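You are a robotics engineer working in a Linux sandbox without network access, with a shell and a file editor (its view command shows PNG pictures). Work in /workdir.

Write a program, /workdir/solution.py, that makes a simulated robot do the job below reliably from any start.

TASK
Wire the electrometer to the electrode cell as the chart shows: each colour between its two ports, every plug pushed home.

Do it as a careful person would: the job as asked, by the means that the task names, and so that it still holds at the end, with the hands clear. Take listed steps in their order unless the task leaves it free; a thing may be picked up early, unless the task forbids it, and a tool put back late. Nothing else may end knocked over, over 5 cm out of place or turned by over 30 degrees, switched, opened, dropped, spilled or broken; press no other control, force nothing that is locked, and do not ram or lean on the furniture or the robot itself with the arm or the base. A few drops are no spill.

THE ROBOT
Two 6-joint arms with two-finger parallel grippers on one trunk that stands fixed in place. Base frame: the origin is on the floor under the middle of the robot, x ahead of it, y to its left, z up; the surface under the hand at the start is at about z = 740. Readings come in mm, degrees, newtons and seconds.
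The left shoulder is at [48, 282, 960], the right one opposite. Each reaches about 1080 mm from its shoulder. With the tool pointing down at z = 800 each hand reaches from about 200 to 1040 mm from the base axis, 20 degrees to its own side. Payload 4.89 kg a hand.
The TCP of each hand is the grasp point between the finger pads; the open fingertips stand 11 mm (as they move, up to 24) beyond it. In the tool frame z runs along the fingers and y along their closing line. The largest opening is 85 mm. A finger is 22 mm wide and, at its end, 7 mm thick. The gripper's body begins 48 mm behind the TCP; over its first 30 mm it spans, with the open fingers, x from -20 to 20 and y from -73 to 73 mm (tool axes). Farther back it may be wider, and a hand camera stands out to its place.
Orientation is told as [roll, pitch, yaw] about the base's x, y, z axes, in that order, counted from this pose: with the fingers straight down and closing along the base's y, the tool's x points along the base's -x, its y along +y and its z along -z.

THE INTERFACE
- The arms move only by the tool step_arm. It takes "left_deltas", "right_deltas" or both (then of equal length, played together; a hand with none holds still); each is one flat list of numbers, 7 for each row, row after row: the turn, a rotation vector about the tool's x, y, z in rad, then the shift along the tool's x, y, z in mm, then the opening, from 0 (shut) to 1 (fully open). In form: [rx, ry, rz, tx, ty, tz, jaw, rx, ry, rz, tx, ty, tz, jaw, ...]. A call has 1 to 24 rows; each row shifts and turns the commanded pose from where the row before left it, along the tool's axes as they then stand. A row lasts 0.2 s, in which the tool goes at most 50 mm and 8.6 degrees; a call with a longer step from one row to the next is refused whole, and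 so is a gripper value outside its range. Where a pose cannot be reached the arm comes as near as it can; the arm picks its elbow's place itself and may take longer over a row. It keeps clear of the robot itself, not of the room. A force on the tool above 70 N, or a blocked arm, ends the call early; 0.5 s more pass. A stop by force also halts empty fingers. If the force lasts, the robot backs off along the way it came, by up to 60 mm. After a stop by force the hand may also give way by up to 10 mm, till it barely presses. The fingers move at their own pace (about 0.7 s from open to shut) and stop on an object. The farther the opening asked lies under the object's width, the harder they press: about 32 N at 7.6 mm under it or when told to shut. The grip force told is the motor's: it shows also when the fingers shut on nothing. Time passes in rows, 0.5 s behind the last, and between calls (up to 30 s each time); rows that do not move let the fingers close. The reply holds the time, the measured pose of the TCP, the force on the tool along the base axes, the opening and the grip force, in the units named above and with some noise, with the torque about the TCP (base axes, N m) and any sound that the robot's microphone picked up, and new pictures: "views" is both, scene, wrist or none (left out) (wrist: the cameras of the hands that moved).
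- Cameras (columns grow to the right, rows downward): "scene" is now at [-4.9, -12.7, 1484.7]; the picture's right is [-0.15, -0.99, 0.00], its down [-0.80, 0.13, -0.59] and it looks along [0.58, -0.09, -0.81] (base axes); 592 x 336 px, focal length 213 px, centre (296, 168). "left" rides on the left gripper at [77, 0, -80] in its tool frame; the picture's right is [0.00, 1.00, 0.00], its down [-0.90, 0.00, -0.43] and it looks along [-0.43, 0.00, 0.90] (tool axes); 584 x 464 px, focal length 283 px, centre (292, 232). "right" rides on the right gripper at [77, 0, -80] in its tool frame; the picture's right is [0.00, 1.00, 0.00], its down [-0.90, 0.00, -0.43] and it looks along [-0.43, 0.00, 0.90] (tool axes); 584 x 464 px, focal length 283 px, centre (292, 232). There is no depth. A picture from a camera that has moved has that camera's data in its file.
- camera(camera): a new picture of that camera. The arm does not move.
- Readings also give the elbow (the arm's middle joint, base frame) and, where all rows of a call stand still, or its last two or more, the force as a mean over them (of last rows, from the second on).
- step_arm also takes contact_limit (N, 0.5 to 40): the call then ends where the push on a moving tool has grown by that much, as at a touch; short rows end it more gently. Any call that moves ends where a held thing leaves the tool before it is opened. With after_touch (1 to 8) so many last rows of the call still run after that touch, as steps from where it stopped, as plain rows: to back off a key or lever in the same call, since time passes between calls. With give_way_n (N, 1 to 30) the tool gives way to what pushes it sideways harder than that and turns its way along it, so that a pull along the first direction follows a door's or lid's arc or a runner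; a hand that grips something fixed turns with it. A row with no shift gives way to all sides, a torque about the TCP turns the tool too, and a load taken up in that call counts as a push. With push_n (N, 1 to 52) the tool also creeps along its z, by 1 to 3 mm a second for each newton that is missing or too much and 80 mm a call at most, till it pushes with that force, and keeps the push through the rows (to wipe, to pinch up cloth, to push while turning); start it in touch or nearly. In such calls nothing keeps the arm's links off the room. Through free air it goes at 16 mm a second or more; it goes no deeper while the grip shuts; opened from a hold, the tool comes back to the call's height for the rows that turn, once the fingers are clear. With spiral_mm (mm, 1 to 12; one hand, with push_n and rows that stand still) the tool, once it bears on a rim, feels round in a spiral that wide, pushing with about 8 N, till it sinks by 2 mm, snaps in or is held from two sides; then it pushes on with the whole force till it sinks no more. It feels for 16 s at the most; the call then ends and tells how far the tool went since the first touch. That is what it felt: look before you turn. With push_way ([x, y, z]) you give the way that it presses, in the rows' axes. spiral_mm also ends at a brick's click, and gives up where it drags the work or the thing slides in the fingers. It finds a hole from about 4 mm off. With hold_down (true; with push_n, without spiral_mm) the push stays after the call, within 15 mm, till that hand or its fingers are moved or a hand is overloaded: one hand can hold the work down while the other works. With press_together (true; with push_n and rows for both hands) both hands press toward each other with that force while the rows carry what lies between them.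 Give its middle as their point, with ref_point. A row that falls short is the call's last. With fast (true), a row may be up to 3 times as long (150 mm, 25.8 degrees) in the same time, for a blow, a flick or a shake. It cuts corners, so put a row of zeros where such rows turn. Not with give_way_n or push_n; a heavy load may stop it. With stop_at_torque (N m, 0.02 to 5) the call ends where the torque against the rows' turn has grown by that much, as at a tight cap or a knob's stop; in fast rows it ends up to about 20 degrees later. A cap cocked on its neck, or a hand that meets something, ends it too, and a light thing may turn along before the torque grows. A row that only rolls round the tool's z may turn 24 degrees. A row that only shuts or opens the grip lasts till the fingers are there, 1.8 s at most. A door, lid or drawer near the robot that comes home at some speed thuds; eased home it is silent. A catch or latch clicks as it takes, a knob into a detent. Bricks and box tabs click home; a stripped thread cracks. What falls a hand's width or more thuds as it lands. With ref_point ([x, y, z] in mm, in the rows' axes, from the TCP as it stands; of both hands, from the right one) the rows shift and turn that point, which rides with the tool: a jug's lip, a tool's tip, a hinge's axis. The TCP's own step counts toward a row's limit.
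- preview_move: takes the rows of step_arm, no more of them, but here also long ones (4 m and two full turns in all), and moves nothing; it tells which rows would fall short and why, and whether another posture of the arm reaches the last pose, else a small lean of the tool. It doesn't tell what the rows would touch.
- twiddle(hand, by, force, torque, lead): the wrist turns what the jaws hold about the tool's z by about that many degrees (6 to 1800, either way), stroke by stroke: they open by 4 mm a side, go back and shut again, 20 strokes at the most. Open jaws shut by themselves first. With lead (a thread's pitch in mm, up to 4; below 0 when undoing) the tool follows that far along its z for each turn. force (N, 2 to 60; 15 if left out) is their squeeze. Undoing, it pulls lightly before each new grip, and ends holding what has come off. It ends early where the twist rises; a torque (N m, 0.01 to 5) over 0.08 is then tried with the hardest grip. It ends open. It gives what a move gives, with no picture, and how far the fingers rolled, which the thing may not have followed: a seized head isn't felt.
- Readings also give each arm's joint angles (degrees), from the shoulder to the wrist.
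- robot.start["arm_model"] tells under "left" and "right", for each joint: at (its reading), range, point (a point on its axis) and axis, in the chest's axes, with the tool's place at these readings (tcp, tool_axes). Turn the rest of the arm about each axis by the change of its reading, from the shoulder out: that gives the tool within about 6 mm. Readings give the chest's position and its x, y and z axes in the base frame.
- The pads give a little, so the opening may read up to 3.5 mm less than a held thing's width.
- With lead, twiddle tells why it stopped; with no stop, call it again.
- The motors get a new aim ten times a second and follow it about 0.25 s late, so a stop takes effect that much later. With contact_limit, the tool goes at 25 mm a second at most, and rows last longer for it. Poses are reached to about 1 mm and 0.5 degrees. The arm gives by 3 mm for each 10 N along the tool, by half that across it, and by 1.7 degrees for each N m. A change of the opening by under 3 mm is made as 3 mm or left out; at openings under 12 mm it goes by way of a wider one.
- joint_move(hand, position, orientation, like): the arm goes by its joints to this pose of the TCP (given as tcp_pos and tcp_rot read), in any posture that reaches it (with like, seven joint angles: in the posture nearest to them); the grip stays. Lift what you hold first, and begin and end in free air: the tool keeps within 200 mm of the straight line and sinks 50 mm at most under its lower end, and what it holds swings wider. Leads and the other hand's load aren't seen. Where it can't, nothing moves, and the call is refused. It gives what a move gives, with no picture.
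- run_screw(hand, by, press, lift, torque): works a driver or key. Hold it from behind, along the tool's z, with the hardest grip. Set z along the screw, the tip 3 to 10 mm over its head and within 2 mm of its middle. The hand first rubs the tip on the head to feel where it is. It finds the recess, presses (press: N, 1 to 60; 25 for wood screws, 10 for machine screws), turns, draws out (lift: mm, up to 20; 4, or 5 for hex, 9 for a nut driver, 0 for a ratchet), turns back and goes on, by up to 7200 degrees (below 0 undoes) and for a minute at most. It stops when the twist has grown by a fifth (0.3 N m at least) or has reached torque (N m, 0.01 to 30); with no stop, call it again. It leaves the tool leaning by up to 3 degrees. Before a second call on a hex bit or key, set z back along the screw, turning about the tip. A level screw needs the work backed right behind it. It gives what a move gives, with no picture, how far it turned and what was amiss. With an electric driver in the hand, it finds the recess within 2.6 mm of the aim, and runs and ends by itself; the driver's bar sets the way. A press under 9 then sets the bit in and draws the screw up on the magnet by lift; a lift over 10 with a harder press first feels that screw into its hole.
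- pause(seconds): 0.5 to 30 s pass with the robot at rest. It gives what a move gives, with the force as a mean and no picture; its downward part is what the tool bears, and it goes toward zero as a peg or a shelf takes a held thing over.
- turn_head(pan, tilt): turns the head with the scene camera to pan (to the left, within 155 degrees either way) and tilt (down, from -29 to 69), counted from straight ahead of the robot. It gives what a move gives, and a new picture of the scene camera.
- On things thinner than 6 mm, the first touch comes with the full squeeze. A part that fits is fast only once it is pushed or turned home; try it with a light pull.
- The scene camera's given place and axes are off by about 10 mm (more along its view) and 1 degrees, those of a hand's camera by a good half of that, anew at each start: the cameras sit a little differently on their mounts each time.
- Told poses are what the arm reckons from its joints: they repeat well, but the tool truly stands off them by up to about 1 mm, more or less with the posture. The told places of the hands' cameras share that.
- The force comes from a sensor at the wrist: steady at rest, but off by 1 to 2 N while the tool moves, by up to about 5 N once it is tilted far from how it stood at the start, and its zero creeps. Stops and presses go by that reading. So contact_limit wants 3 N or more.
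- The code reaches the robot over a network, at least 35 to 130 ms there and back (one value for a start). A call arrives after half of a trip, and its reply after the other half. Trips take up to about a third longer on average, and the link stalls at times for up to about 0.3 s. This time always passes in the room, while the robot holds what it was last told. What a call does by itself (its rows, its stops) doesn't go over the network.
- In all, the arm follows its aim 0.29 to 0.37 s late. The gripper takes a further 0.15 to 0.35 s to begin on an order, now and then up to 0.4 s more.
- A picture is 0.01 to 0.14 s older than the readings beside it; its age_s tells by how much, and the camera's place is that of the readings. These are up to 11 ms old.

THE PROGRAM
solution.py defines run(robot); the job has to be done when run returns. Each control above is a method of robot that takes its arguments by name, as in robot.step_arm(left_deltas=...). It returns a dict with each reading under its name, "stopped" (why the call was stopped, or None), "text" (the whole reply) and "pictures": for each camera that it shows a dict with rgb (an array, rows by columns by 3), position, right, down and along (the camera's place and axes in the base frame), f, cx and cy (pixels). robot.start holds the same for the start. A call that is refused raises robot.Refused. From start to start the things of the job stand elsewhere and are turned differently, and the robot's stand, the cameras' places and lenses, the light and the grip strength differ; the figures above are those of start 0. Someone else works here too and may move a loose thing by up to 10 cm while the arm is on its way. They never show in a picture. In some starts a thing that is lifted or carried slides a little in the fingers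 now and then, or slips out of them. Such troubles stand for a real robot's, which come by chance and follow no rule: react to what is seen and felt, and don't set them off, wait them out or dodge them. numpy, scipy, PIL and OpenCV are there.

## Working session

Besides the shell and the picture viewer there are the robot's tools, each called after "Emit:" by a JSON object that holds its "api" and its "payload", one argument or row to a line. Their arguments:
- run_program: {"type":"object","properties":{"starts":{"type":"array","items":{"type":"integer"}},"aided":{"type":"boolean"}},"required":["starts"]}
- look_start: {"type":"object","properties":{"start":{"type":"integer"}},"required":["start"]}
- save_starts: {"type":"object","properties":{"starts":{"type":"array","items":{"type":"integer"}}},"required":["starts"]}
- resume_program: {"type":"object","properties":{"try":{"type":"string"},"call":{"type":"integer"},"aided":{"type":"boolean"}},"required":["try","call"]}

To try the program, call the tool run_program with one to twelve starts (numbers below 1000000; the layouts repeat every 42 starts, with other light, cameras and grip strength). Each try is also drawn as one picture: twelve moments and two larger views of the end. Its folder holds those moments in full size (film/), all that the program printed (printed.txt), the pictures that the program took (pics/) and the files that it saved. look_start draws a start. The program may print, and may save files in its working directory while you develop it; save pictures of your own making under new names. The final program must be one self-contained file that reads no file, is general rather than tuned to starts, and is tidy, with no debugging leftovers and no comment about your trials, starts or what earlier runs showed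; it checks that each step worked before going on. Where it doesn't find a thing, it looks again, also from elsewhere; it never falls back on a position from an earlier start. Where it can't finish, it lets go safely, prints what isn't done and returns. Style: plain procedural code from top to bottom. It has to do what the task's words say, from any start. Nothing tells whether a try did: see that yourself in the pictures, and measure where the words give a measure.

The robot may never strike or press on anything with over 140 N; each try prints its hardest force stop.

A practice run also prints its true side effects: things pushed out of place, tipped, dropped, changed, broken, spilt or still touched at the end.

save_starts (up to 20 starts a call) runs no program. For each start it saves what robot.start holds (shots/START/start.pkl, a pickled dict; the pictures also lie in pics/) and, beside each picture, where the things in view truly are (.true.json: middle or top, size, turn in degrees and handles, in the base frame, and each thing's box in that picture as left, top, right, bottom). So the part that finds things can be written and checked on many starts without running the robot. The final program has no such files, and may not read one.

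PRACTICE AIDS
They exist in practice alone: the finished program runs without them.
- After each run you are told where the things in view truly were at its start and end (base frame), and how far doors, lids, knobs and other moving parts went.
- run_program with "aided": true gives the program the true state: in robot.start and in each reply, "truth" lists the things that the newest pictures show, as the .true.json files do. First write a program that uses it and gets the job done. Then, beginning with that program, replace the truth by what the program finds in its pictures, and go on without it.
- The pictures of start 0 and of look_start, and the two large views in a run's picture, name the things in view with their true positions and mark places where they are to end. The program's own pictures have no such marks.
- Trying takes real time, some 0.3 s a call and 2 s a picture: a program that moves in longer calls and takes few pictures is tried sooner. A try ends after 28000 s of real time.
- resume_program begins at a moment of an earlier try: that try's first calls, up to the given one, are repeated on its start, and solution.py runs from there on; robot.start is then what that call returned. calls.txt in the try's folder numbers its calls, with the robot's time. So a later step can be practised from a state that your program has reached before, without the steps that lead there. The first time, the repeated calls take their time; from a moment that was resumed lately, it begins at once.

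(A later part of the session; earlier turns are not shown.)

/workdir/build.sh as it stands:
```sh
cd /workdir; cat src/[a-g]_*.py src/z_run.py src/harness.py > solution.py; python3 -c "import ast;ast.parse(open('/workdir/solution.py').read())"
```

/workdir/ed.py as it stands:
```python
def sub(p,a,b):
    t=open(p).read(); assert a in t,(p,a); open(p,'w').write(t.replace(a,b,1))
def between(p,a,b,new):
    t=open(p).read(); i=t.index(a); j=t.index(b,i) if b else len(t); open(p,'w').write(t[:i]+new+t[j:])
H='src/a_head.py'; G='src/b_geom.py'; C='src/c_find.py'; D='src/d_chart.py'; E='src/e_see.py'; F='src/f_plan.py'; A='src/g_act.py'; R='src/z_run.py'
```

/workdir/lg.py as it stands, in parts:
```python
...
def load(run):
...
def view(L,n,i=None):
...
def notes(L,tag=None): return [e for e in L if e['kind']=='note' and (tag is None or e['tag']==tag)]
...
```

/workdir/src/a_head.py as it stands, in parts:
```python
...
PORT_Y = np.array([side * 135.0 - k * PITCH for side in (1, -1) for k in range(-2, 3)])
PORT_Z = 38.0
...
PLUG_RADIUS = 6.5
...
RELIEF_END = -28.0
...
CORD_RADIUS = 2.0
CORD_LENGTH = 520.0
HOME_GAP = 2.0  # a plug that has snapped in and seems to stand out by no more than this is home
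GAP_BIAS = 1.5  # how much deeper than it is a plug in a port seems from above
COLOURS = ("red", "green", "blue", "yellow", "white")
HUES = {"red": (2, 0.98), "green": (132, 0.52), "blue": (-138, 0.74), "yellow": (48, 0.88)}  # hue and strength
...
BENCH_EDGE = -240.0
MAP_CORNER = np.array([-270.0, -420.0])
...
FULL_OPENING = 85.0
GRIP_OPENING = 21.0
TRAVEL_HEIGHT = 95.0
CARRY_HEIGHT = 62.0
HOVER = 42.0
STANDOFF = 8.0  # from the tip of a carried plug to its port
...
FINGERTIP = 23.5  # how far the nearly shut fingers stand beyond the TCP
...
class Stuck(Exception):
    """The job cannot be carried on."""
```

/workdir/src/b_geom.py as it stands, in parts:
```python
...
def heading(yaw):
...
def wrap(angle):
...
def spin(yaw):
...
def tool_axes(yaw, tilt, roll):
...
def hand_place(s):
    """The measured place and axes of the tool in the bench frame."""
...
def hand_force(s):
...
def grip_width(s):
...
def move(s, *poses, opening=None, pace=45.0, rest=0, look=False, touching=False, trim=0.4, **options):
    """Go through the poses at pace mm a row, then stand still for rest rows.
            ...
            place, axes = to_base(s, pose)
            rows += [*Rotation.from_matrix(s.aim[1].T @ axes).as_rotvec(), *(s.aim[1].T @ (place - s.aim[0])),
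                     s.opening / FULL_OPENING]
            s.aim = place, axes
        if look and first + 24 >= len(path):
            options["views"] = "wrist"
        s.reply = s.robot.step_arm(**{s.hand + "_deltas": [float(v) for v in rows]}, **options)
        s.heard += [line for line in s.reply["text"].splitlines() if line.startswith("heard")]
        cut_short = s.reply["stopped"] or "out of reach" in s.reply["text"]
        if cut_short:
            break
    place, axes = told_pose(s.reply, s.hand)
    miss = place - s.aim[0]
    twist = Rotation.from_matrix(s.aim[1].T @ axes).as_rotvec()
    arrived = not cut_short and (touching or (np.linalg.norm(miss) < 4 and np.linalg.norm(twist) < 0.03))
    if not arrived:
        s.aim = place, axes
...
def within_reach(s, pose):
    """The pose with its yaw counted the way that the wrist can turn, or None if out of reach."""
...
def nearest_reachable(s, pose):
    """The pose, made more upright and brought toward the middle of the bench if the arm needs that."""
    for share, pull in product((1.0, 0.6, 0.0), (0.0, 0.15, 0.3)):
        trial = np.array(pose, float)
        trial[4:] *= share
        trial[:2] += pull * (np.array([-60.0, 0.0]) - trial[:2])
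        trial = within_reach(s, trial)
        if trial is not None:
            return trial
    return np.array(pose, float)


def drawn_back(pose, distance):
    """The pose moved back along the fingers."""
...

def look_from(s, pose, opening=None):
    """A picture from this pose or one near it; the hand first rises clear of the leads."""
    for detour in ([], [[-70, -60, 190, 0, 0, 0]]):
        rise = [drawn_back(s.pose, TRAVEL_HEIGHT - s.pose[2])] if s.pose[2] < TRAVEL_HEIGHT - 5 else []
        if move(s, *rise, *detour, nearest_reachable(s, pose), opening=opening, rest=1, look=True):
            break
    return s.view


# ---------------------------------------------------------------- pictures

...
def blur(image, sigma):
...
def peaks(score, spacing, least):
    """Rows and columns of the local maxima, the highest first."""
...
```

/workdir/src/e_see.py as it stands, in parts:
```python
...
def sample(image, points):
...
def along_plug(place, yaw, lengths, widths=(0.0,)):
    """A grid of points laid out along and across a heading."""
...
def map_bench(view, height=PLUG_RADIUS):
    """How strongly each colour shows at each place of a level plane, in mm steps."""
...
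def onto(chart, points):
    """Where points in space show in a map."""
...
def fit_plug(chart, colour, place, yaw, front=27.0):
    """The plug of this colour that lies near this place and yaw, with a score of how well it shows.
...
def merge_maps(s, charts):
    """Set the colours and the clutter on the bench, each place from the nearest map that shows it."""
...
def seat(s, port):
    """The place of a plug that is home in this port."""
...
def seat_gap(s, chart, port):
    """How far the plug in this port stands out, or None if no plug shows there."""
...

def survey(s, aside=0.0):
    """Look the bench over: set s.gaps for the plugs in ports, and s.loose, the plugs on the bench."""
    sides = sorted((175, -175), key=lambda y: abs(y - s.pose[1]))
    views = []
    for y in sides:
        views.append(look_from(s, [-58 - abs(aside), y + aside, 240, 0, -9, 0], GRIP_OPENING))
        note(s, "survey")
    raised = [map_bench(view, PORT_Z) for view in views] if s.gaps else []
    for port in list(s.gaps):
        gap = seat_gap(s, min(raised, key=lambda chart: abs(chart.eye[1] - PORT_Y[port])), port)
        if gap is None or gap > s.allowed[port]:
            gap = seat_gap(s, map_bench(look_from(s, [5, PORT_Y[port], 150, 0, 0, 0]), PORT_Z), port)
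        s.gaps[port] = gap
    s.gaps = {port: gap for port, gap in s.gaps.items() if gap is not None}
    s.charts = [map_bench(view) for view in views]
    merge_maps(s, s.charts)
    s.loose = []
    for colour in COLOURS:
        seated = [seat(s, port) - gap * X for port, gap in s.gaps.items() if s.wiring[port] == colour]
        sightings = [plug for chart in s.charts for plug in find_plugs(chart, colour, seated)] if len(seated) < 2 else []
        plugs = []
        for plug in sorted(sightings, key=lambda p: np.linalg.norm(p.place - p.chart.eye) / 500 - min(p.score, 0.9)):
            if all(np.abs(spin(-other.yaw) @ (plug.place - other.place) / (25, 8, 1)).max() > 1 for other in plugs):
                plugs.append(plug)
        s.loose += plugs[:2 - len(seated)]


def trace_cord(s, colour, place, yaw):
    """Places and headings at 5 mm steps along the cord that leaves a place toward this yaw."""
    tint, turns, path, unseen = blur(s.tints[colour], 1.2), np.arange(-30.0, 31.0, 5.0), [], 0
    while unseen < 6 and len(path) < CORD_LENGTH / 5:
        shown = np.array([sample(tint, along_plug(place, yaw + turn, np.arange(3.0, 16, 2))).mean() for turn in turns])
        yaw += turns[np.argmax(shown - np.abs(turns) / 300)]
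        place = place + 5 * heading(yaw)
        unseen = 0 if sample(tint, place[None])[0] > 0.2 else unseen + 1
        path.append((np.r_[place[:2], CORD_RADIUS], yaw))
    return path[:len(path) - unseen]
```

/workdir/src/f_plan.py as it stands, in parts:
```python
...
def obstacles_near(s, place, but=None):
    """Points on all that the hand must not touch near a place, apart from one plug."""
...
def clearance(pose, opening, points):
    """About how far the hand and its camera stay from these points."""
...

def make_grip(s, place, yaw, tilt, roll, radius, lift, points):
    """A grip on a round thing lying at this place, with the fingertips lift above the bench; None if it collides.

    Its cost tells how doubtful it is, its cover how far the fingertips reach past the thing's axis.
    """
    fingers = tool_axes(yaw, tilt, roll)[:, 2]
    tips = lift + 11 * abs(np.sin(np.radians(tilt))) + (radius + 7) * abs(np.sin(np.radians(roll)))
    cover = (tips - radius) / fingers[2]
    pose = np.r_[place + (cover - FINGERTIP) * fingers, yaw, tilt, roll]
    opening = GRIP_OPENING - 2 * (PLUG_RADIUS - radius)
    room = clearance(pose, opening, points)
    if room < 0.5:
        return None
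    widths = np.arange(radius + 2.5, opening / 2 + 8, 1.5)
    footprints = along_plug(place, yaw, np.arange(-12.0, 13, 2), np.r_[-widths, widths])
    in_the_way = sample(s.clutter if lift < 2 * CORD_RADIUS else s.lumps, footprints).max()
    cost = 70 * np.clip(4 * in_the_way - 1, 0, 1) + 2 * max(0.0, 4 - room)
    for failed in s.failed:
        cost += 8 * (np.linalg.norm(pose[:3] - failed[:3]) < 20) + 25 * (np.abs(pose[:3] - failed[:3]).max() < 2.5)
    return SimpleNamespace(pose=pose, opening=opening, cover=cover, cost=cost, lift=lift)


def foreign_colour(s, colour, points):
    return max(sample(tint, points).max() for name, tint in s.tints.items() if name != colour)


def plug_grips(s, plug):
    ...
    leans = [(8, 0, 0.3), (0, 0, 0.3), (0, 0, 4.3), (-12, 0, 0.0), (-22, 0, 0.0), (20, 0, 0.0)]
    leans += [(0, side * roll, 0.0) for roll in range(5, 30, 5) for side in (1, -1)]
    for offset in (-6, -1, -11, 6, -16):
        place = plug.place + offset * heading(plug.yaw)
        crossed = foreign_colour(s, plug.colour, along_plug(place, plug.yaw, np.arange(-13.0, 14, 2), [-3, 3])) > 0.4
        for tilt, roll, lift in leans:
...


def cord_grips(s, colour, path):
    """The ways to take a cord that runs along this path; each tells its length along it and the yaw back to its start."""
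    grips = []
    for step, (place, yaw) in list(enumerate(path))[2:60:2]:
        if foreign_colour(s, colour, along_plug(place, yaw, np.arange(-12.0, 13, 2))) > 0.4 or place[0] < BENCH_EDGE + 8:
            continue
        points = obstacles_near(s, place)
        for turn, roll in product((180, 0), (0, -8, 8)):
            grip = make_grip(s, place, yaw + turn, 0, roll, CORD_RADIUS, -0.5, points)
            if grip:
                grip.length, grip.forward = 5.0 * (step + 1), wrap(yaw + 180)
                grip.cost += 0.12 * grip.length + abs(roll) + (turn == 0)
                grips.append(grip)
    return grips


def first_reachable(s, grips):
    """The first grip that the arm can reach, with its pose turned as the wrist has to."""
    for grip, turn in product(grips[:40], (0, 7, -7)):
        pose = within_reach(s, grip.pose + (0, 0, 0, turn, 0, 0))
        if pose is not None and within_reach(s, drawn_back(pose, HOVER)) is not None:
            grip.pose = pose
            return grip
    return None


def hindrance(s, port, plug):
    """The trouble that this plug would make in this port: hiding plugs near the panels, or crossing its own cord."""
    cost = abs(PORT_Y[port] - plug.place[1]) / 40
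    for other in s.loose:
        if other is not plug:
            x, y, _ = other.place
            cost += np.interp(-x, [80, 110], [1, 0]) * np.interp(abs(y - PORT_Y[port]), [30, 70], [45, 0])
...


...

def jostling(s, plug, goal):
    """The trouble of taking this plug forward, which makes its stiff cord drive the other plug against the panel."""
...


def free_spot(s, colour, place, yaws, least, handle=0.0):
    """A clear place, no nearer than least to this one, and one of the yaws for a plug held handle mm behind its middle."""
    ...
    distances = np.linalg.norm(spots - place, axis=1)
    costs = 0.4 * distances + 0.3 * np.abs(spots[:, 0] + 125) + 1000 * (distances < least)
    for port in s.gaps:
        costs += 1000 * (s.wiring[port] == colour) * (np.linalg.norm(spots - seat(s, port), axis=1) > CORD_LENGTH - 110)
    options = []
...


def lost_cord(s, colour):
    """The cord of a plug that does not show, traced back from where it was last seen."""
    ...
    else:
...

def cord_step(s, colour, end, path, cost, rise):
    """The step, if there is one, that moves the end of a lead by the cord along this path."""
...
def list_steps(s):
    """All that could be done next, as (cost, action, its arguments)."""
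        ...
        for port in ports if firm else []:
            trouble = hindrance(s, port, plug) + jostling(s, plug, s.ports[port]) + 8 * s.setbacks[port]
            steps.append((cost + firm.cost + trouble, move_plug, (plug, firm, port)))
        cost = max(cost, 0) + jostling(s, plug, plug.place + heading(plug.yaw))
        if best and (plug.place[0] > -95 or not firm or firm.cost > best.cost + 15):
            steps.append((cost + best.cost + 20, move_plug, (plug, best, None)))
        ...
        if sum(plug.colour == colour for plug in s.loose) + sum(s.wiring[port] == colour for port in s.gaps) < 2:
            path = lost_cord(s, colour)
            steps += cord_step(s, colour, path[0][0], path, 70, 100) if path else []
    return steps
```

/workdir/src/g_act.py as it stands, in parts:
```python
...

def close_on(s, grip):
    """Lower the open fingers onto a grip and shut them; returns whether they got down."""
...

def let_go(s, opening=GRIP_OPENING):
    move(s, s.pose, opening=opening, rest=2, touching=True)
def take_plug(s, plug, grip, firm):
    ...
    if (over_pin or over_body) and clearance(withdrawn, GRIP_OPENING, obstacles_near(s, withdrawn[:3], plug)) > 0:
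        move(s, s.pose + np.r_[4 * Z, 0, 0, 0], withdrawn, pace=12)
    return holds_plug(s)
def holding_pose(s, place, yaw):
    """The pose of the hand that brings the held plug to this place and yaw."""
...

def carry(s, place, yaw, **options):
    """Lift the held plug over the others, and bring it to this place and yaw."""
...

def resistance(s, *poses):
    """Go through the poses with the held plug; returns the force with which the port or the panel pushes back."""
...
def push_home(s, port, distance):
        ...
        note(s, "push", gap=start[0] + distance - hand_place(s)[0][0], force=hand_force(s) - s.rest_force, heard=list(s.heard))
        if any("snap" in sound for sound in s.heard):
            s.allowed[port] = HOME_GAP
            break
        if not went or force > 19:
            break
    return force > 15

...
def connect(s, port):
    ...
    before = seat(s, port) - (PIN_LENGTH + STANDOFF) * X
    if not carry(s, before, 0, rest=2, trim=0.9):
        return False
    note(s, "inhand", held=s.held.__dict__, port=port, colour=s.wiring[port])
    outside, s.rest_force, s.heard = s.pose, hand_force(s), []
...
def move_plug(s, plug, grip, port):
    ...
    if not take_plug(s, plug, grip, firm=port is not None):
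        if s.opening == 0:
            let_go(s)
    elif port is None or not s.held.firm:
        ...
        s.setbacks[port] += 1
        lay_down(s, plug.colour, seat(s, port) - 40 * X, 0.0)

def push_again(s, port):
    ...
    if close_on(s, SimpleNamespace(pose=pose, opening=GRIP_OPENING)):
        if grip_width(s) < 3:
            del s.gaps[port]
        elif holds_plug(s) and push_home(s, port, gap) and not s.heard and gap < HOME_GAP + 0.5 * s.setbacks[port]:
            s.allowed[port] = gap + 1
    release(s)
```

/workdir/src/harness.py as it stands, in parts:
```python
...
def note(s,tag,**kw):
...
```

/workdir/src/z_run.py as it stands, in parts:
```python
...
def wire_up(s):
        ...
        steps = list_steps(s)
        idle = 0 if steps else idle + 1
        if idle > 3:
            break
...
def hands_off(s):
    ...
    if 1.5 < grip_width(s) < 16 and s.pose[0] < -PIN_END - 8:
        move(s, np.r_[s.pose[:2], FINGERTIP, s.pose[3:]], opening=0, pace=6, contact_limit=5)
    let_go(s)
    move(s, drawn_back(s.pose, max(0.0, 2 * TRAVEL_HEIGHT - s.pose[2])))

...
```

View /workdir/v/a.png

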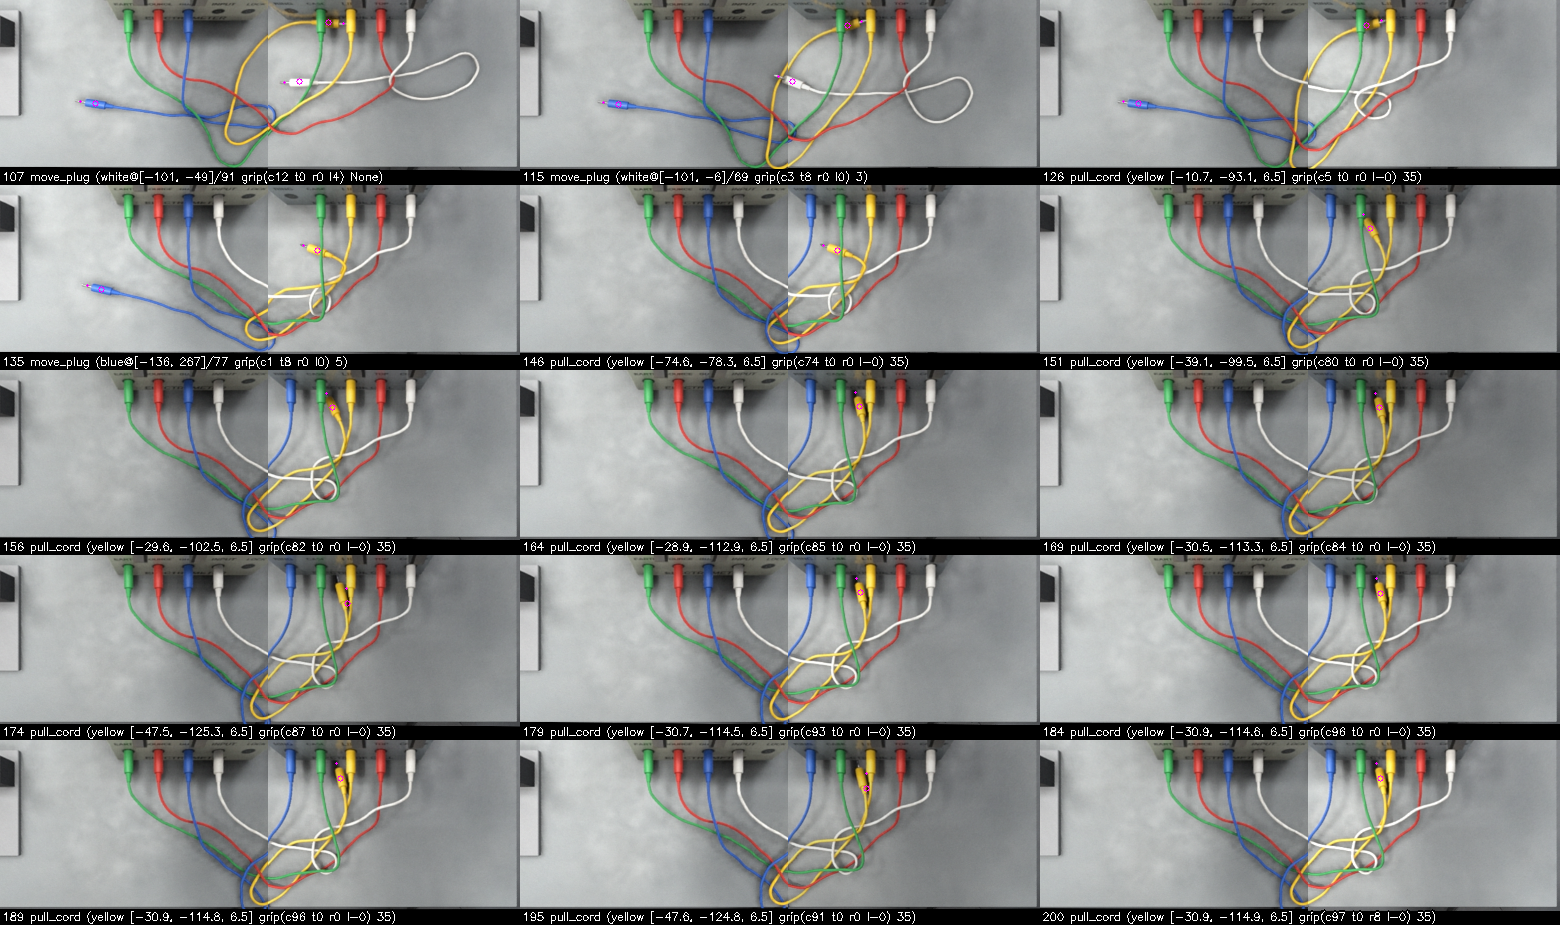

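```bash
cd /workdir && cat > t25.py <<'E'
from lg import *
import re
rows=[]
for run in sorted(glob.glob('runs/01[016]_*')):
    try: L=load(run[5:])
    except Exception as e: continue
    st=notes(L,'step')
    for a,b in zip(st,st[1:]):
        if a['action']!='move_plug': continue
        m=re.match(r'\((\w+)@\[(-?\d+), (-?\d+)\]/(-?\d+) grip\(.*\) (\w+)\)',a['what'])
        if not m: continue
        col=m[1]; p=np.array([float(m[2]),float(m[3]),6.5]); port=m[5]
        same=[q for q in a['loose'] if q[0]==col]
        if len(same)<2: continue
        other=max(same,key=lambda q:np.linalg.norm(q[1]-p))
        lay=[n for n in notes(L,'lay') if a['call']<n['call']<=b['call']]
        after=[q for q in b['loose'] if q[0]==col]
        if lay: goal=lay[0]['spot']; 
        elif port!='None' and int(port) in b['gaps']: goal=a['ports'][int(port)]-[16,0,0]
        else: continue
        if lay and len(after)==2: after=[max(after,key=lambda q:np.linalg.norm(q[1]-goal))]
        h=S.heading(other[2]); 
        fw=(goal-p)@h
        if after:
            d=after[0][1]-other[1]
            rows.append((col,fw,'%-11s %-6s %4s p(%4.0f,%4.0f) o(%4.0f,%4.0f)/%4.0f fw%5.0f -> along%5.0f side%5.0f  at(%4.0f,%4.0f)/%4.0f'%(run[5:].replace('start',''),col,'lay' if lay else port,*p[:2],*other[1][:2],other[2],fw,d@h,d@S.heading(other[2]+90),*after[0][1][:2],after[0][2])))
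        else: rows.append((col,fw,'%-11s %-6s %4s p(%4.0f,%4.0f) o(%4.0f,%4.0f)/%4.0f fw%5.0f -> LOST'%(run[5:].replace('start',''),col,port,*p[:2],*other[1][:2],other[2],fw)))
for r in sorted(rows): print(re.sub(' +',' ',r[2]))
E
python3 t25.py
```

```text
016_27 blue 5 p(-100, 342) o(-136, 345)/ 84 fw -381 -> along -31 side -2 at(-138, 315)/ 79
016_23 blue 2 p(-140, 334) o(-104, 338)/ 99 fw -216 -> along 0 side 0 at(-104, 338)/ 99
016_13 blue 2 p(-139, 351) o(-103, 350)/ 88 fw -212 -> along -38 side 2 at(-106, 312)/ 89
016_1 blue 2 p( -98, 327) o(-132, 322)/ 98 fw -202 -> along -33 side 3 at(-131, 289)/ 91
016_7 blue 2 p( -98, 323) o(-133, 322)/ 87 fw -183 -> along -45 side 0 at(-136, 277)/ 81
016_0 blue 2 p( -97, 340) o(-148, 331)/ 73 fw -173 -> along -35 side -7 at(-151, 295)/ 82
016_28 blue 5 p( -34, 140) o(-111, 180)/ 61 fw -157 -> along -46 side -10 at(-124, 136)/ 52
016_14 blue 2 p(-184, 287) o(-112, 317)/ 89 fw -149 -> along -16 side 0 at(-113, 301)/ 91
016_2 blue 5 p(-139, 31) o( -97, 324)/ 90 fw -79 -> along 1 side -1 at( -96, 325)/ 89
016_28 blue lay p( -64, 149) o( -33, 141)/ 44 fw -12 -> along -2 side -0 at( -34, 140)/ 37
016_2 blue lay p(-181, 29) o( -97, 324)/ 90 fw 1 -> along -0 side 0 at( -97, 324)/ 90
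016_8 blue 2 p( -96, 324) o(-204, 36)/ -91 fw 188 -> along 12 side 7 at(-196, 24)/ -94
016_28 green 6 p(-161,-104) o(-185, -94)/ 59 fw 86 -> along 30 side -6 at(-165, -71)/ 42
016_13 green 0 p(-190, -82) o(-159, -62)/ 120 fw 174 -> along 125 side -4 at(-218, 48)/ 178
016_27 green 0 p(-175, 16) o(-226, 23)/ 74 fw 241 -> along -10 side -4 at(-225, 12)/ -78
016_27 green lay p(-209, 29) o(-174, 17)/ 71 fw 262 -> along -2 side 1 at(-175, 16)/ 70
016_2 green 0 p(-199, -35) o(-164, -39)/ 84 fw 274 -> along 16 side -61 at(-102, -30)/ -22
016_14 green 0 p(-192, -61) o(-156, -59)/ 92 fw 276 -> along 30 side -138 at( -19, -24)/ 31
016_7 green 0 p(-195, -79) o(-159, -75)/ 95 fw 281 -> along 50 side -76 at( -88, -18)/ -19
016_0 green 0 p(-185,-123) o(-150,-114)/ 106 fw 285 -> along 113 side -151 at( -36, 36)/ 24
016_1 green 0 p(-190, -33) o(-159, -58)/ 76 fw 289 -> along 4 side -63 at( -97, -69)/ 32
016_8 green 0 p(-203, -92) o(-168, -95)/ 85 fw 328 -> along -7 side -32 at(-136,-105)/ -51
016_23 green 0 p(-179, -94) o(-215, -85)/ 77 fw 344 -> LOST
016_0 red 1 p(-168, 25) o(-197, 33)/-107 fw -191 -> along -26 side 0 at(-189, 58)/-112
016_8 red 1 p(-162, 71) o(-199, 78)/-102 fw -136 -> along -3 side -0 at(-199, 81)/-103
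016_2 red 1 p(-170, 77) o(-205, 83)/-101 fw -129 -> along 0 side -0 at(-206, 83)/-101
016_7 red 1 p(-168, 128) o(-201, 141)/-111 fw -102 -> along 8 side 2 at(-202, 133)/-109
016_1 red 1 p(-171, 84) o(-206, 78)/ -79 fw -63 -> along 0 side -0 at(-206, 77)/ -79
016_23 red 8 p(-208, 68) o(-169, 55)/-111 fw 159 -> along 4 side -19 at(-188, 58)/-171
016_28 red 8 p(-200, 64) o(-165, 57)/-101 fw 201 -> along 17 side 101 at( -69, 20)/ 15
016_13 red 8 p(-199, 139) o(-163, 142)/ -84 fw 333 -> along -26 side -31 at(-197, 165)/ 57
016_14 red 8 p(-210, 148) o(-175, 152)/ -83 fw 347 -> along -18 side -26 at(-202, 167)/ 57
016_27 red 8 p(-208, 153) o(-172, 158)/ -82 fw 355 -> along 5 side -34 at(-205, 148)/ 59
016_27 white 9 p( -83, -12) o(-122, 10)/ 91 fw -210 -> along -82 side 20 at(-140, -72)/ 83
016_13 white 9 p( -18, 21) o( 10, -6)/ 40 fw -153 -> along -45 side 39 at( -49, -5)/ 78
016_7 white 9 p( -75, -58) o( -41, -63)/ 82 fw -153 -> along -0 side 0 at( -41, -63)/ 81
016_23 white 9 p( -65, -33) o( -33, -49)/ 64 fw -147 -> along 1 side -0 at( -32, -48)/ 64
016_2 white 9 p( -54, -70) o( -85, -91)/ 123 fw -147 -> along -1 side -0 at( -85, -91)/ 123
016_8 white 9 p( -54, -99) o( -90,-103)/ 95 fw -125 -> along 4 side 3 at( -94, -99)/ 88
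016_0 white 9 p( -69,-105) o( -34, -97)/ 101 fw -124 -> along 37 side 0 at( -41, -61)/ 105
016_28 white 9 p( -68,-104) o( -32,-108)/ 83 fw -110 -> along 0 side -0 at( -32,-108)/ 83
016_1 white lay p( -62,-114) o( -85, -94)/ 17 fw -21 -> along 10 side -4 at( -75, -95)/ 11
016_1 white 3 p( -91, -35) o( -77,-105)/ -26 fw 11 -> along 24 side 6 at( -52,-110)/ -46
016_14 white 9 p( -42,-122) o(-112, -9)/ 2 fw 23 -> along 1 side 1 at(-111, -8)/ -0
016_27 white lay p( -37, -69) o( -73, -74)/ 97 fw 94 -> along 63 side 3 at( -83, -12)/ 68
016_23 yellow lay p( -29, 59) o( -92, 48)/-108 fw -127 -> along -4 side -22 at(-112, 58)/-121
016_14 yellow 4 p(-102, -13) o(-146, 35)/ -78 fw -42 -> along -0 side -0 at(-147, 35)/ -77
016_1 yellow 4 p( -19, 8) o(-139, 8)/ -84 fw -40 -> along -1 side 4 at(-136, 9)/ -92
016_23 yellow 4 p(-133, 52) o(-169, 76)/ -90 fw 2 -> along -3 side 33 at(-136, 78)/ -53
016_1 yellow lay p( -62, 81) o( -25, 78)/ -95 fw 73 -> along 69 side 13 at( -19, 8)/-100
016_0 yellow lay p( -31, 103) o( -68, 108)/ -98 fw 96 -> along 63 side -4 at( -80, 46)/ -74
016_14 yellow lay p( -73, 83) o(-140, 36)/ -97 fw 100 -> along 1 side -7 at(-147, 35)/ -78
016_28 yellow 4 p( -40, 166) o( -77, 169)/ -97 fw 113 -> along 73 side 9 at( -77, 96)/ -59
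016_14 yellow lay p( -32, 145) o( -68, 147)/ -93 fw 120 -> along 64 side -1 at( -72, 83)/ -75
016_0 yellow 7 p(-103, 14) o( -81, 45)/ -74 fw 167 -> along 90 side -32 at( -87, -50)/ -37
016_2 yellow 7 p( -35, 64) o( -45, 18)/ -53 fw 171 -> along 40 side 38 at( 10, 8)/ -53
016_8 yellow 7 p( -61, 46) o( -24, 43)/ -91 fw 180 -> along 46 side 23 at( -1, -3)/ -90
016_27 yellow 7 p( -38, 56) o( -74, 53)/ -85 fw 192 -> along 194 side -2 at( -60,-140)/ -48
016_7 yellow 7 p( -65, 104) o( -29, 97)/-101 fw 226 -> along 184 side 56 at( -8, -94)/ -98
016_13 yellow 7 p(-106, 156) o(-108, 204)/ -40 fw 256 -> along 113 side -24 at( -37, 113)/ 32
```

```bash
cd /workdir && cat > t26.py <<'E'
from lg import *
import collections
for run in sorted(glob.glob('runs/016_*')):
    L=load(run[5:]); T={}; out=collections.defaultdict(list); W=notes(L,'step')[0]['wiring']
    for e in L:
        if e['kind']=='call' and e['reply'].get('truth'): T=e['reply']['truth']
        if e['kind']=='note' and e['tag']=='gap':
            c=[S.spin(-e['yaw'])@(np.array(t['centre'])-e['origin']) for t in T if 'plug' in t['name'] and t['name'].startswith(W[e['port']])]
            c=[q for q in c if np.linalg.norm(q-e['ports'][e['port']])<45]
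            v=view(L,e) if 0 else None
            out[e['port']].append((e['gap'],c[0][0] if c else np.nan))
    print(run[5:],' | '.join('%d: %.1f±%.1f [%.1f]'%(p,np.median([g for g,_ in v]),np.std([g for g,_ in v[-6:]]),np.nanmedian([t for _,t in v[-4:]])) for p,v in sorted(out.items())))
print([t for t in T if 'plug' in t['name']][0])
E
python3 t26.py 2>/dev/null; python3 calls.py 016_start7 210 215 | grep -v NOTE
```

```text
016_start0 0: 0.1±0.2 [-12.1] | 1: 0.6±0.2 [-11.8] | 2: 0.4±0.3 [-12.2] | 3: -0.1±0.0 [-11.6] | 4: 1.5±0.9 [-12.4] | 5: 0.9±0.2 [-12.5] | 6: 0.5±0.6 [-11.9] | 7: 0.6±0.2 [-12.7] | 8: 1.1±0.1 [-12.0] | 9: -0.4±0.1 [-12.8]
016_start1 0: -0.5±0.1 [-14.5] | 1: -0.1±0.1 [-14.5] | 2: 0.1±0.2 [-14.5] | 3: -0.0±0.2 [-15.1] | 4: -0.3±0.1 [-14.4] | 5: -0.1±0.1 [-14.3] | 6: -0.4±0.1 [-14.0] | 7: -0.4±0.0 [-14.3] | 8: -0.4±0.2 [-14.3] | 9: -1.2±0.2 [-13.5]
016_start13 0: 0.2±0.2 [-13.1] | 1: 0.4±0.4 [-13.8] | 2: 0.4±0.3 [-13.1] | 3: 0.3±0.3 [-13.8] | 4: 1.5±0.0 [-13.1] | 5: 0.2±0.1 [-13.2] | 6: 0.2±0.1 [-13.2] | 7: 0.6±0.1 [-13.9] | 8: 0.3±0.2 [-13.2] | 9: -0.9±0.3 [-12.5]
016_start14 0: -0.5±0.2 [-11.7] | 1: 0.3±0.1 [-11.7] | 2: 1.3±0.0 [-12.7] | 3: -0.7±0.3 [-11.7] | 4: 0.8±0.1 [-12.7] | 5: 0.1±0.0 [-11.7] | 6: -0.4±0.2 [-11.7] | 7: 0.1±0.2 [-11.7] | 8: 0.4±0.4 [-12.7] | 9: -1.5±0.3 [-11.7]
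016_start2 0: -0.6±0.1 [-13.5] | 1: -0.5±0.1 [-13.5] | 2: -0.5±0.1 [-13.4] | 3: -1.3±0.3 [-13.4] | 4: -0.6±0.0 [-13.4] | 5: -0.4±0.2 [-13.3] | 6: -0.4±0.3 [-13.3] | 7: -0.2±3.2 [-13.3] | 8: -0.5±0.7 [-13.2] | 9: -1.7±0.2 [-13.2]
016_start23 0: -1.9±1.0 [-18.7] | 1: 0.2±1.7 [-14.1] | 2: 0.3±0.3 [-13.7] | 3: -0.4±0.3 [-13.7] | 4: -0.2±0.1 [-12.9] | 5: -0.3±2.4 [-13.6] | 6: -1.1±0.1 [-13.5] | 7: -0.4±0.2 [-13.2] | 8: -0.3±1.8 [-13.5] | 9: -1.0±0.6 [-13.4]
016_start27 0: -0.1±0.1 [-12.0] | 2: 0.4±0.3 [-12.1] | 3: -0.1±1.8 [-12.2] | 4: 0.3±2.5 [-12.2] | 5: 0.8±0.3 [-12.3] | 7: 1.0±0.2 [-12.4] | 8: 0.9±1.7 [-12.5] | 9: -0.3±0.6 [-12.5]
016_start28 0: -0.4±0.2 [-11.8] | 1: -0.3±0.0 [-11.7] | 2: 0.2±0.2 [-11.7] | 3: -0.3±0.3 [-11.6] | 4: 0.3±0.1 [-12.5] | 5: -0.3±0.1 [-11.4] | 6: -0.4±0.1 [-11.3] | 7: -0.1±0.2 [-11.2] | 8: -0.2±0.2 [-11.2] | 9: -1.2±0.2 [-11.1]
016_start7 0: -0.1±0.2 [-13.8] | 1: 0.1±0.2 [-13.7] | 2: 0.0±0.2 [-13.6] | 3: -0.4±0.3 [-13.5] | 4: -0.1±0.0 [-13.4] | 5: -0.2±0.1 [-13.2] | 6: 0.3±0.2 [-14.1] | 7: 1.0±0.2 [-15.0] | 8: -0.1±0.3 [-12.9] | 9: -0.8±0.2 [-12.9]
016_start8 0: 0.5±0.2 [-12.0] | 1: 0.2±0.2 [-12.1] | 2: -1.6±0.2 [-12.1] | 3: 0.4±0.0 [-12.9] | 4: 0.6±0.2 [-13.6] | 5: 0.2±0.2 [-12.0] | 6: 0.5±0.2 [-13.1] | 7: 0.4±0.1 [-12.4] | 8: 0.6±0.2 [-12.4] | 9: -0.7±0.2 [-12.5]
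{'name': 'red plug', 'centre': [832.0, 87.0, 778.0], 'size': [13.0, 13.0, 62.0], 'yaw': -105.0, 'tilt': 90, 'foot_top_z': [771.0, 785.0]}
210 527.7 [ -35.7 -134.8   97.5] y0.1 t7.8 r-0.2 F [ 0.2 -0.2  0.5] w 20.7  
211 530.3 [ -29.2 -134.6   56.3] y0.1 t8.1 r0.1 F [-0.3 -0.4  0.9] w 20.7  
212 532.2 [ -29.3 -134.3   56.3] y0.2 t8.1 r0.1 F [-0.9  1.   0.7] w 12.9  
213 533.3 [ -26.8 -134.4   56.6] y0.2 t7.3 r0.2 F [-18.8   3.    4.6] w 12.9  
214 534.8 [ -27.6 -134.7   56.7] y-0.2 t8.0 r0.1 F [-0.3 -0.3  0.2] w 21.2  
215 536.8 [ -58.2 -175.6  239.7] y-0.3 t-9.0 r0.0 F [-0.6  0.4 -0.7] w 21.2  
```

```bash
cd /workdir && cp -r src v/src_016 && cat > p1.py <<'E'
from ed import *
sub(H,'''HOME_GAP = 2.0  # a plug that has snapped in and seems to stand out by no more than this is home
''','''HOME_GAP = 2.0  # a plug that has snapped in and seems to stand out by no more than this is home
CREEP = 0.9  # a plug that comes out by more than this afterwards is pushed again
''')
sub(H,'''GRIP_OPENING = 21.0
''','''GRIP_OPENING = 21.0
SQUEEZE = 5.0  # the opening asked for a plug: a full grip on it, and none on a cord should it slip out
SNAG = 12.0  # the pull, in N, at which a cord counts as caught
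''')
sub(G,'''        cut_short = s.reply["stopped"] or''','''        if any("rip" in sound.replace(",", " ").split() for sound in s.heard[-1:]):
            s.heard = []
            raise Stuck("a cord has torn")
        cut_short = s.reply["stopped"] or''')
sub(G,'(0.0, 0.15, 0.3)):','(0.0, 0.15, 0.3, 0.5)):')
between(G,'def look_from','# ---------------------------------------------------------------- pictures','''def rise_clear(s):
    """The poses that take the hand up and out of the leads."""
    return [drawn_back(s.pose, TRAVEL_HEIGHT - s.pose[2])] if s.pose[2] < TRAVEL_HEIGHT - 5 else []


def shed_cord(s, twist):
    """Slacken a cord that hangs on the open hand, and twist the hand so that it springs off."""
    pull = hand_force(s)
    slack = s.pose[:3] + 70 * pull / max(np.linalg.norm(pull), 1.0)
    slack = np.r_[min(slack[0], -70), slack[1], max(slack[2], 65), s.pose[3], 0, 0]
    note(s, "shed", pull=pull, slack=slack)
    move(s, np.r_[slack[:2], max(s.pose[2], slack[2]), slack[3:]], slack, contact_limit=SNAG)
    for turn in (twist, -twist):
        move(s, nearest_reachable(s, slack + (0, 0, 0, turn, 0, 0)), contact_limit=SNAG)


def look_from(s, pose, opening=None, wary=False):
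    """A picture from this pose or one near it; the hand first rises clear of the leads.

    A wary hand goes slowly, and feels for cords that hang on it.
    """
    guard, detour = {"contact_limit": SNAG} if wary else {}, []
    for twist in (40, -70, 100, -40, 70, -100):
        if move(s, *rise_clear(s), *detour, nearest_reachable(s, pose), opening=opening, rest=1, look=True, **guard):
            break
        if wary and s.reply["stopped"]:
            shed_cord(s, twist)
        elif detour:
            break
        else:
            detour = [[-70, -60, 190, 0, 0, 0]]
    else:
        raise Stuck("a cord hangs on the hand")
    return s.view


''')
sub(E,'''0, -9, 0], GRIP_OPENING))''','''0, -9, 0], GRIP_OPENING, wary=bool(s.failed)))''')
sub(E,'''            gap = seat_gap(s, map_bench(look_from(s, [5, PORT_Y[port], 150, 0, 0, 0]), PORT_Z), port)
''','''            gap = seat_gap(s, map_bench(look_down_on(s, (-70, PORT_Y[port])), PORT_Z), port)
        elif s.allowed[port] == HOME_GAP:
            s.allowed[port] = min(gap + CREEP, HOME_GAP)
''')
sub(E,'''def survey(s''','''def look_down_on(s, place):
    """A picture from straight above a place."""
    return look_from(s, [place[0] + 75, place[1], 150, 0, 0, 0])


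def survey(s''')
sub(E,'''def trace_cord(s''','''def look_closer(s):
    """Map the bench again from right above the loose plugs, where raised cords show in their true places."""
    for plug in s.loose[:4]:
        s.charts.append(map_bench(look_down_on(s, plug.place)))
        seen = fit_plug(s.charts[-1], plug.colour, plug.place, plug.yaw)
        if seen.score > 0.55:
            plug.place, plug.yaw = seen.place, seen.yaw
    merge_maps(s, s.charts)


def trace_cord(s''')
between(F,'def make_grip','def foreign_colour','''def make_grip(s, place, yaw, tilt, roll, radius, lift, points, spread=0.0):
    """A grip on a round thing lying at this place, with the fingertips lift above the bench; None if it collides.

    What lies within spread of the thing is taken with it.  The grip's cost tells how doubtful it is,
    its cover how far the fingertips reach past the thing's axis.
    """
    fingers = tool_axes(yaw, tilt, roll)[:, 2]
    tips = lift + 11 * abs(np.sin(np.radians(tilt))) + (radius + 7) * abs(np.sin(np.radians(roll)))
    cover = (tips - radius) / fingers[2]
    pose = np.r_[place + (cover - FINGERTIP) * fingers, yaw, tilt, roll]
    opening = GRIP_OPENING + 2 * (radius + spread - PLUG_RADIUS)
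    room = clearance(pose, opening, points)
    if room < 0.5:
        return None
    widths = np.arange(radius + spread + 2.5, opening / 2 + 8, 1.5)
    footprints = along_plug(place, yaw, np.arange(-12.0, 13, 2), np.r_[-widths, widths])
    in_the_way = sample(s.clutter if lift < 2 * CORD_RADIUS else s.lumps, footprints).max()
    cost = 70 * np.clip(4 * in_the_way - 1, 0, 1) + 2 * max(0.0, 4 - room)
    for failed in s.failed:
        cost += 8 * (np.linalg.norm(pose[:3] - failed[:3]) < 20) + 25 * (np.abs(pose[:3] - failed[:3]).max() < 2.5)
    return SimpleNamespace(pose=pose, opening=opening, cover=cover, cost=cost, lift=lift)


''')
sub(F,'''for side in (1, -1)]
    for offset in (-6, -1, -11, 6, -16):''','''for side in (1, -1)]
    leans += [(tilt, roll, 0.0) for tilt in (-14, 14) for roll in (-14, 14)]
    for offset in (-6, -1, -11, 6, -16) if plug.place[0] > BENCH_EDGE - 5 else ():''')
between(F,'def cord_grips','def hindrance','''def cord_grips(s, colour, path):
    """The ways to take a cord that runs along this path, alone or with others.

    Each tells its length along the path and the yaw back to the start.
    """
    grips, anchors = [], [seat(s, port) for port in s.gaps if s.wiring[port] == colour]
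    for step, (place, yaw) in list(enumerate(path))[2:60:2]:
        raised = any(np.linalg.norm((place - anchor) / (125, 60, np.inf)) < 1 for anchor in anchors) and step > 8
        if raised or place[0] < BENCH_EDGE + 8:
            continue
        points = obstacles_near(s, place)
        crossed = foreign_colour(s, colour, along_plug(place, yaw, np.arange(-12.0, 13, 2))) > 0.4
        for turn, (roll, spread) in product((180, 0), ((0, 0), (-8, 0), (8, 0), (0, 5), (0, 10), (0, 16))):
            grip = make_grip(s, place, yaw + turn, 0, roll, CORD_RADIUS, -0.5, points, spread)
            if grip:
                grip.length, grip.forward, grip.alone = 5.0 * (step + 1), wrap(yaw + 180), not (crossed or spread)
                grip.cost += 0.12 * grip.length + abs(roll) + (turn == 0) + spread + 25 * (not grip.alone)
                grips.append(grip)
    return grips


def first_reachable(s, grips):
    """The first grip that the arm can reach, with its pose turned as the wrist has to."""
    for grip, turn in product(grips[:120], (0, 7, -7)):
        pose = within_reach(s, grip.pose + (0, 0, 0, turn, 0, 0))
        if pose is not None and within_reach(s, drawn_back(pose, HOVER)) is not None:
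            grip.pose = pose
            return grip
    return None


''')
between(F,'def jostling','def free_spot','''def jostling(s, colour, place, goals):
    """The trouble of taking a plug forward, since its stiff cord drives its twin on, toward a panel or off the bench."""
    cost = 0.0
    for twin in s.loose:
        if twin.colour == colour and np.linalg.norm(twin.place - place) > 8:
            shove = np.interp((goals - place) @ heading(twin.yaw), [20, 160], [0, 1])
            cost = shove * np.interp(-twin.place[0], [75, 130, 175, 205], [70, 15, 15, 60])
    return cost


''')
sub(F,'''1000 * (distances < least)
''','''1000 * (distances < least)
    costs += 0.6 * jostling(s, colour, place, spots)
''')
between(F,'def lost_cord','def cord_step','''def overhanging_cords(s, colour):
    """The cords of this colour that run over the front edge, traced from there inward."""
    edge = along_plug(np.array([BENCH_EDGE + 5, 0, CORD_RADIUS]), 90, np.arange(-400.0, 430))
    shown = np.float32(sample(blur(s.tints[colour], 1.2), edge))
    return [max((trace_cord(s, colour, edge[row, 0], yaw) for yaw in range(-60, 61, 30)), key=len)
            for row, _ in peaks(shown, 31, 0.35)[:3]]


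def lost_cord(s, colour):
    """The cord of a plug that does not show, traced back from where it was last seen."""
    ends = [(plug.place, plug.yaw) for plug in s.loose if plug.colour == colour]
    ends += [(onto(min(s.charts, key=lambda c: abs(c.eye[1] - PORT_Y[port])), seat(s, port)), 0.0)
             for port in s.gaps if s.wiring[port] == colour]
    if ends:
        path = trace_cord(s, colour, ends[0][0] + RELIEF_END * heading(ends[0][1]), ends[0][1] + 180)
    else:
        _, _, _, (column, row) = cv2.minMaxLoc(blur(s.tints[colour], 2))
        start = np.r_[MAP_CORNER + (row, column), CORD_RADIUS]
        path = max((trace_cord(s, colour, start, yaw) for yaw in range(0, 360, 45)), key=len)
    return [(place, yaw + 180) for place, yaw in path[::-1]]


''')
sub(F,'jostling(s, plug, s.ports[port])','jostling(s, plug.colour, plug.place, s.ports[port])')
sub(F,'''        cost = max(cost, 0) + jostling(s, plug, plug.place + heading(plug.yaw))
''','''        cost = max(cost, 0) + 20 * any(twin.colour == plug.colour and twin.place[0] > max(plug.place[0], -75) for twin in s.loose)
''')
sub(F,'''            path = lost_cord(s, colour)
            steps += cord_step(s, colour, path[0][0], path, 70, 100) if path else []
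''','''            for cost, path in [(0, path) for path in overhanging_cords(s, colour)] + [(70, lost_cord(s, colour))]:
                steps += cord_step(s, colour, path[0][0], path, cost, 100) if path else []
''')
between(A,'def close_on','def let_go','''def close_on(s, grip, squeeze=SQUEEZE):
    """Lower the open fingers onto a grip and close them; returns whether they got down."""
    down = move(s, drawn_back(grip.pose, HOVER), grip.pose, opening=grip.opening, pace=6, touching=True, contact_limit=10)
    if not down and s.pose[2] > grip.pose[2] + 4.5:
        return False
    move(s, grip.pose if down else drawn_back(s.pose, 0.5), opening=squeeze, rest=2, touching=True)
    return True


def holds_plug(s):
    """Whether the fingers hold a plug, and no cord beside it."""
    return 11.0 < grip_width(s) < 13.4


def holds_anything(s):
    return grip_width(s) > s.opening + 1.5


''')
sub(A,'''withdrawn, pace=12)''','''withdrawn, contact_limit=SNAG)''')
between(A,'def carry','def resistance','''def haul(s, *poses, limit=SNAG):
    """Take a held lead through the poses; where a cord catches, stop and slacken it.  Returns whether it got there."""
    start = s.pose
    arrived = move(s, *poses, pace=32, contact_limit=limit)
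    if not arrived and s.reply["stopped"] and holds_anything(s):
        note(s, "caught", force=hand_force(s), pose=s.pose)
        back = (start - s.pose)[:2]
        move(s, s.pose + np.r_[back * min(1.0, 30 / (np.linalg.norm(back) + 1)), 0, 0, 0, 0], contact_limit=limit)
    return arrived


def carry(s, place, yaw, limit=SNAG):
    """Lift the held plug over the others, and bring it to this place and yaw."""
    goal = holding_pose(s, place, yaw)
    turned = within_reach(s, goal)
    goal = goal if turned is None else turned
    height = goal[2] + CARRY_HEIGHT - place[2]
    lifted = drawn_back(s.pose, height - s.pose[2])
    clear = np.r_[min(lifted[0], -60), lifted[1], height, lifted[3], goal[4:]]
    clear[:2] = nearest_reachable(s, clear)[:2]
    return haul(s, lifted, clear, np.r_[goal[:2], height, goal[3:]], goal, limit=limit) and holds_plug(s)


def lay_down(s, colour, place, yaw):
    """Put the held plug down at a clear spot near this place."""
    spot, yaw = free_spot(s, colour, place, np.clip(yaw, -90, 90) * np.array([1, 0.6, 0.2]), 25)
    note(s, "lay", spot=spot, turn=yaw)
    if holds_anything(s):
        carry(s, spot + 8 * Z, yaw)
    if holds_anything(s):
        low = np.r_[min(s.pose[0], -70), s.pose[1], holding_pose(s, spot, yaw)[2] + 0.5, s.pose[3:]]
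        move(s, np.r_[low[:2], s.pose[2:]], low, pace=6, contact_limit=5)
    let_go(s)


def pull_cord(s, colour, end, grip, rise):
    """Draw a plug that cannot be taken into the open by its cord: back along the cord, then up and to a clear spot.

    A cord that is taken together with others is only drawn back.
    """
    s.failed.append(grip.pose)
    look_from(s, drawn_back(grip.pose, HOVER), grip.opening)
    note(s, "cord", pose=grip.pose, length=grip.length, opening=grip.opening)
    if close_on(s, grip, 0.0) and holds_anything(s):
        low = drawn_back(s.pose, 6)
        drawn = low - np.r_[(45 if grip.alone else 80) * heading(grip.forward), 0, 0, 0]
        drawn[0] = min(drawn[0], max(low[0], -70))
        poses = [low, drawn if clearance(drawn, 4, obstacles_near(s, drawn[:3])) > 0 else low]
        if grip.alone:
            handle = grip.length - RELIEF_END
            spot, yaw = free_spot(s, colour, end, grip.forward + np.array([0, -30, 30, -60, 60]), 50, handle)
            note(s, "lay", spot=spot, turn=yaw)
            high = drawn_back(poses[-1], rise)
            high[0] = min(high[0], -70)
            goal = (spot - handle * heading(yaw)).clip((BENCH_EDGE + 10, -380, 0), (-80, 350, 10))
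            goal = np.r_[goal[:2], low[2], low[3] + yaw - grip.forward, 0, 0]
            poses += [high, np.r_[goal[:2], high[2], goal[3:]], goal]
        if not haul(s, *poses, limit=8):
            move(s, np.r_[s.pose[:2], min(s.pose[2], FINGERTIP + 50), s.pose[3:]], pace=6, contact_limit=8)
    let_go(s, grip.opening)


''')
sub(A,'''        if any("snap" in sound for sound in s.heard):
            s.allowed[port] = HOME_GAP
            break
        if not went or force > 19:
            break
    return force > 15''','''        if any("snap" in sound for sound in s.heard):
            s.allowed[port] = HOME_GAP
        if not went or force > (16 if s.heard else 21):
            break
    return force > 15''')
sub(A,'''    if not carry(s, before, 0, rest=2, trim=0.9):
        return False
''','''    if not carry(s, before, 0, SNAG + 4 * min(s.setbacks[port], 3)):
        return False
    move(s, s.pose, rest=1, trim=0.9)
''')
sub(A,'''        if s.opening == 0:
            let_go(s)''','''        if s.opening == SQUEEZE:
            let_go(s)''')
sub(A,'''        lay_down(s, plug.colour, seat(s, port) - 40 * X, 0.0)''','''        lay_down(s, plug.colour, hand_place(s)[0] * (1, 1, 0) + PLUG_RADIUS * Z, wrap(s.pose[3]))''')
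sub(A,'''        if grip_width(s) < 3:
            del''','''        if not holds_anything(s):
            del''')
sub(A,'''s.allowed[port] = gap + 1''','''s.allowed[port] = max(gap + CREEP, HOME_GAP)''')
sub(R,'''        idle = 0 if steps else idle + 1
''','''        if min((step[0] for step in steps), default=np.inf) > 65:
            look_closer(s)
            steps = list_steps(s)
        idle = 0 if steps else idle + 1
''')
sub(R,'''np.r_[s.pose[:2], FINGERTIP, s.pose[3:]], opening=0, pace=6''','''np.r_[s.pose[:2], FINGERTIP, s.pose[3:]], opening=SQUEEZE, pace=6''')
sub(R,'''2 * TRAVEL_HEIGHT - s.pose[2])))''','''2 * TRAVEL_HEIGHT - s.pose[2])), contact_limit=SNAG)''')
E
python3 p1.py && sh build.sh && python3 -c "import solution" && cat t14.py
```

```text
from lg import *
import time
for r in sorted(glob.glob('runs/00[89]_*')):
    L=load(r[5:]); n=notes(L)[-1]; s=state(n); s.robot=NS(start=L[0]['reply']); s.reply={'t':0}
    s.wiring={1:'red',8:'red',3:'white',9:'white',2:'blue',5:'blue',0:'green',6:'green',4:'yellow',7:'yellow'}; s.gaps={}; s.failed=[]; s.setbacks=[0]*10; s.allowed=[2.0]*10; s.pose=np.zeros(6)
    vs=[view(L,m) for m in notes(L,'survey')]
    S.look_from=lambda *a: vs.pop(); S.note=lambda *a,**k:None
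    t=time.time(); S.survey(s); t1=time.time(); st=sorted(S.list_steps(s),key=lambda x:x[0])
    print(r,len(s.loose),'%.1f %.1f'%(t1-t,time.time()-t1)); 
    for x in st[:7]: print('    ',S._short(x))
t=time.time(); print(S.free_spot(s,'white',np.array([-40,-80,6.5]),[90,54,18],25),time.time()-t)
```

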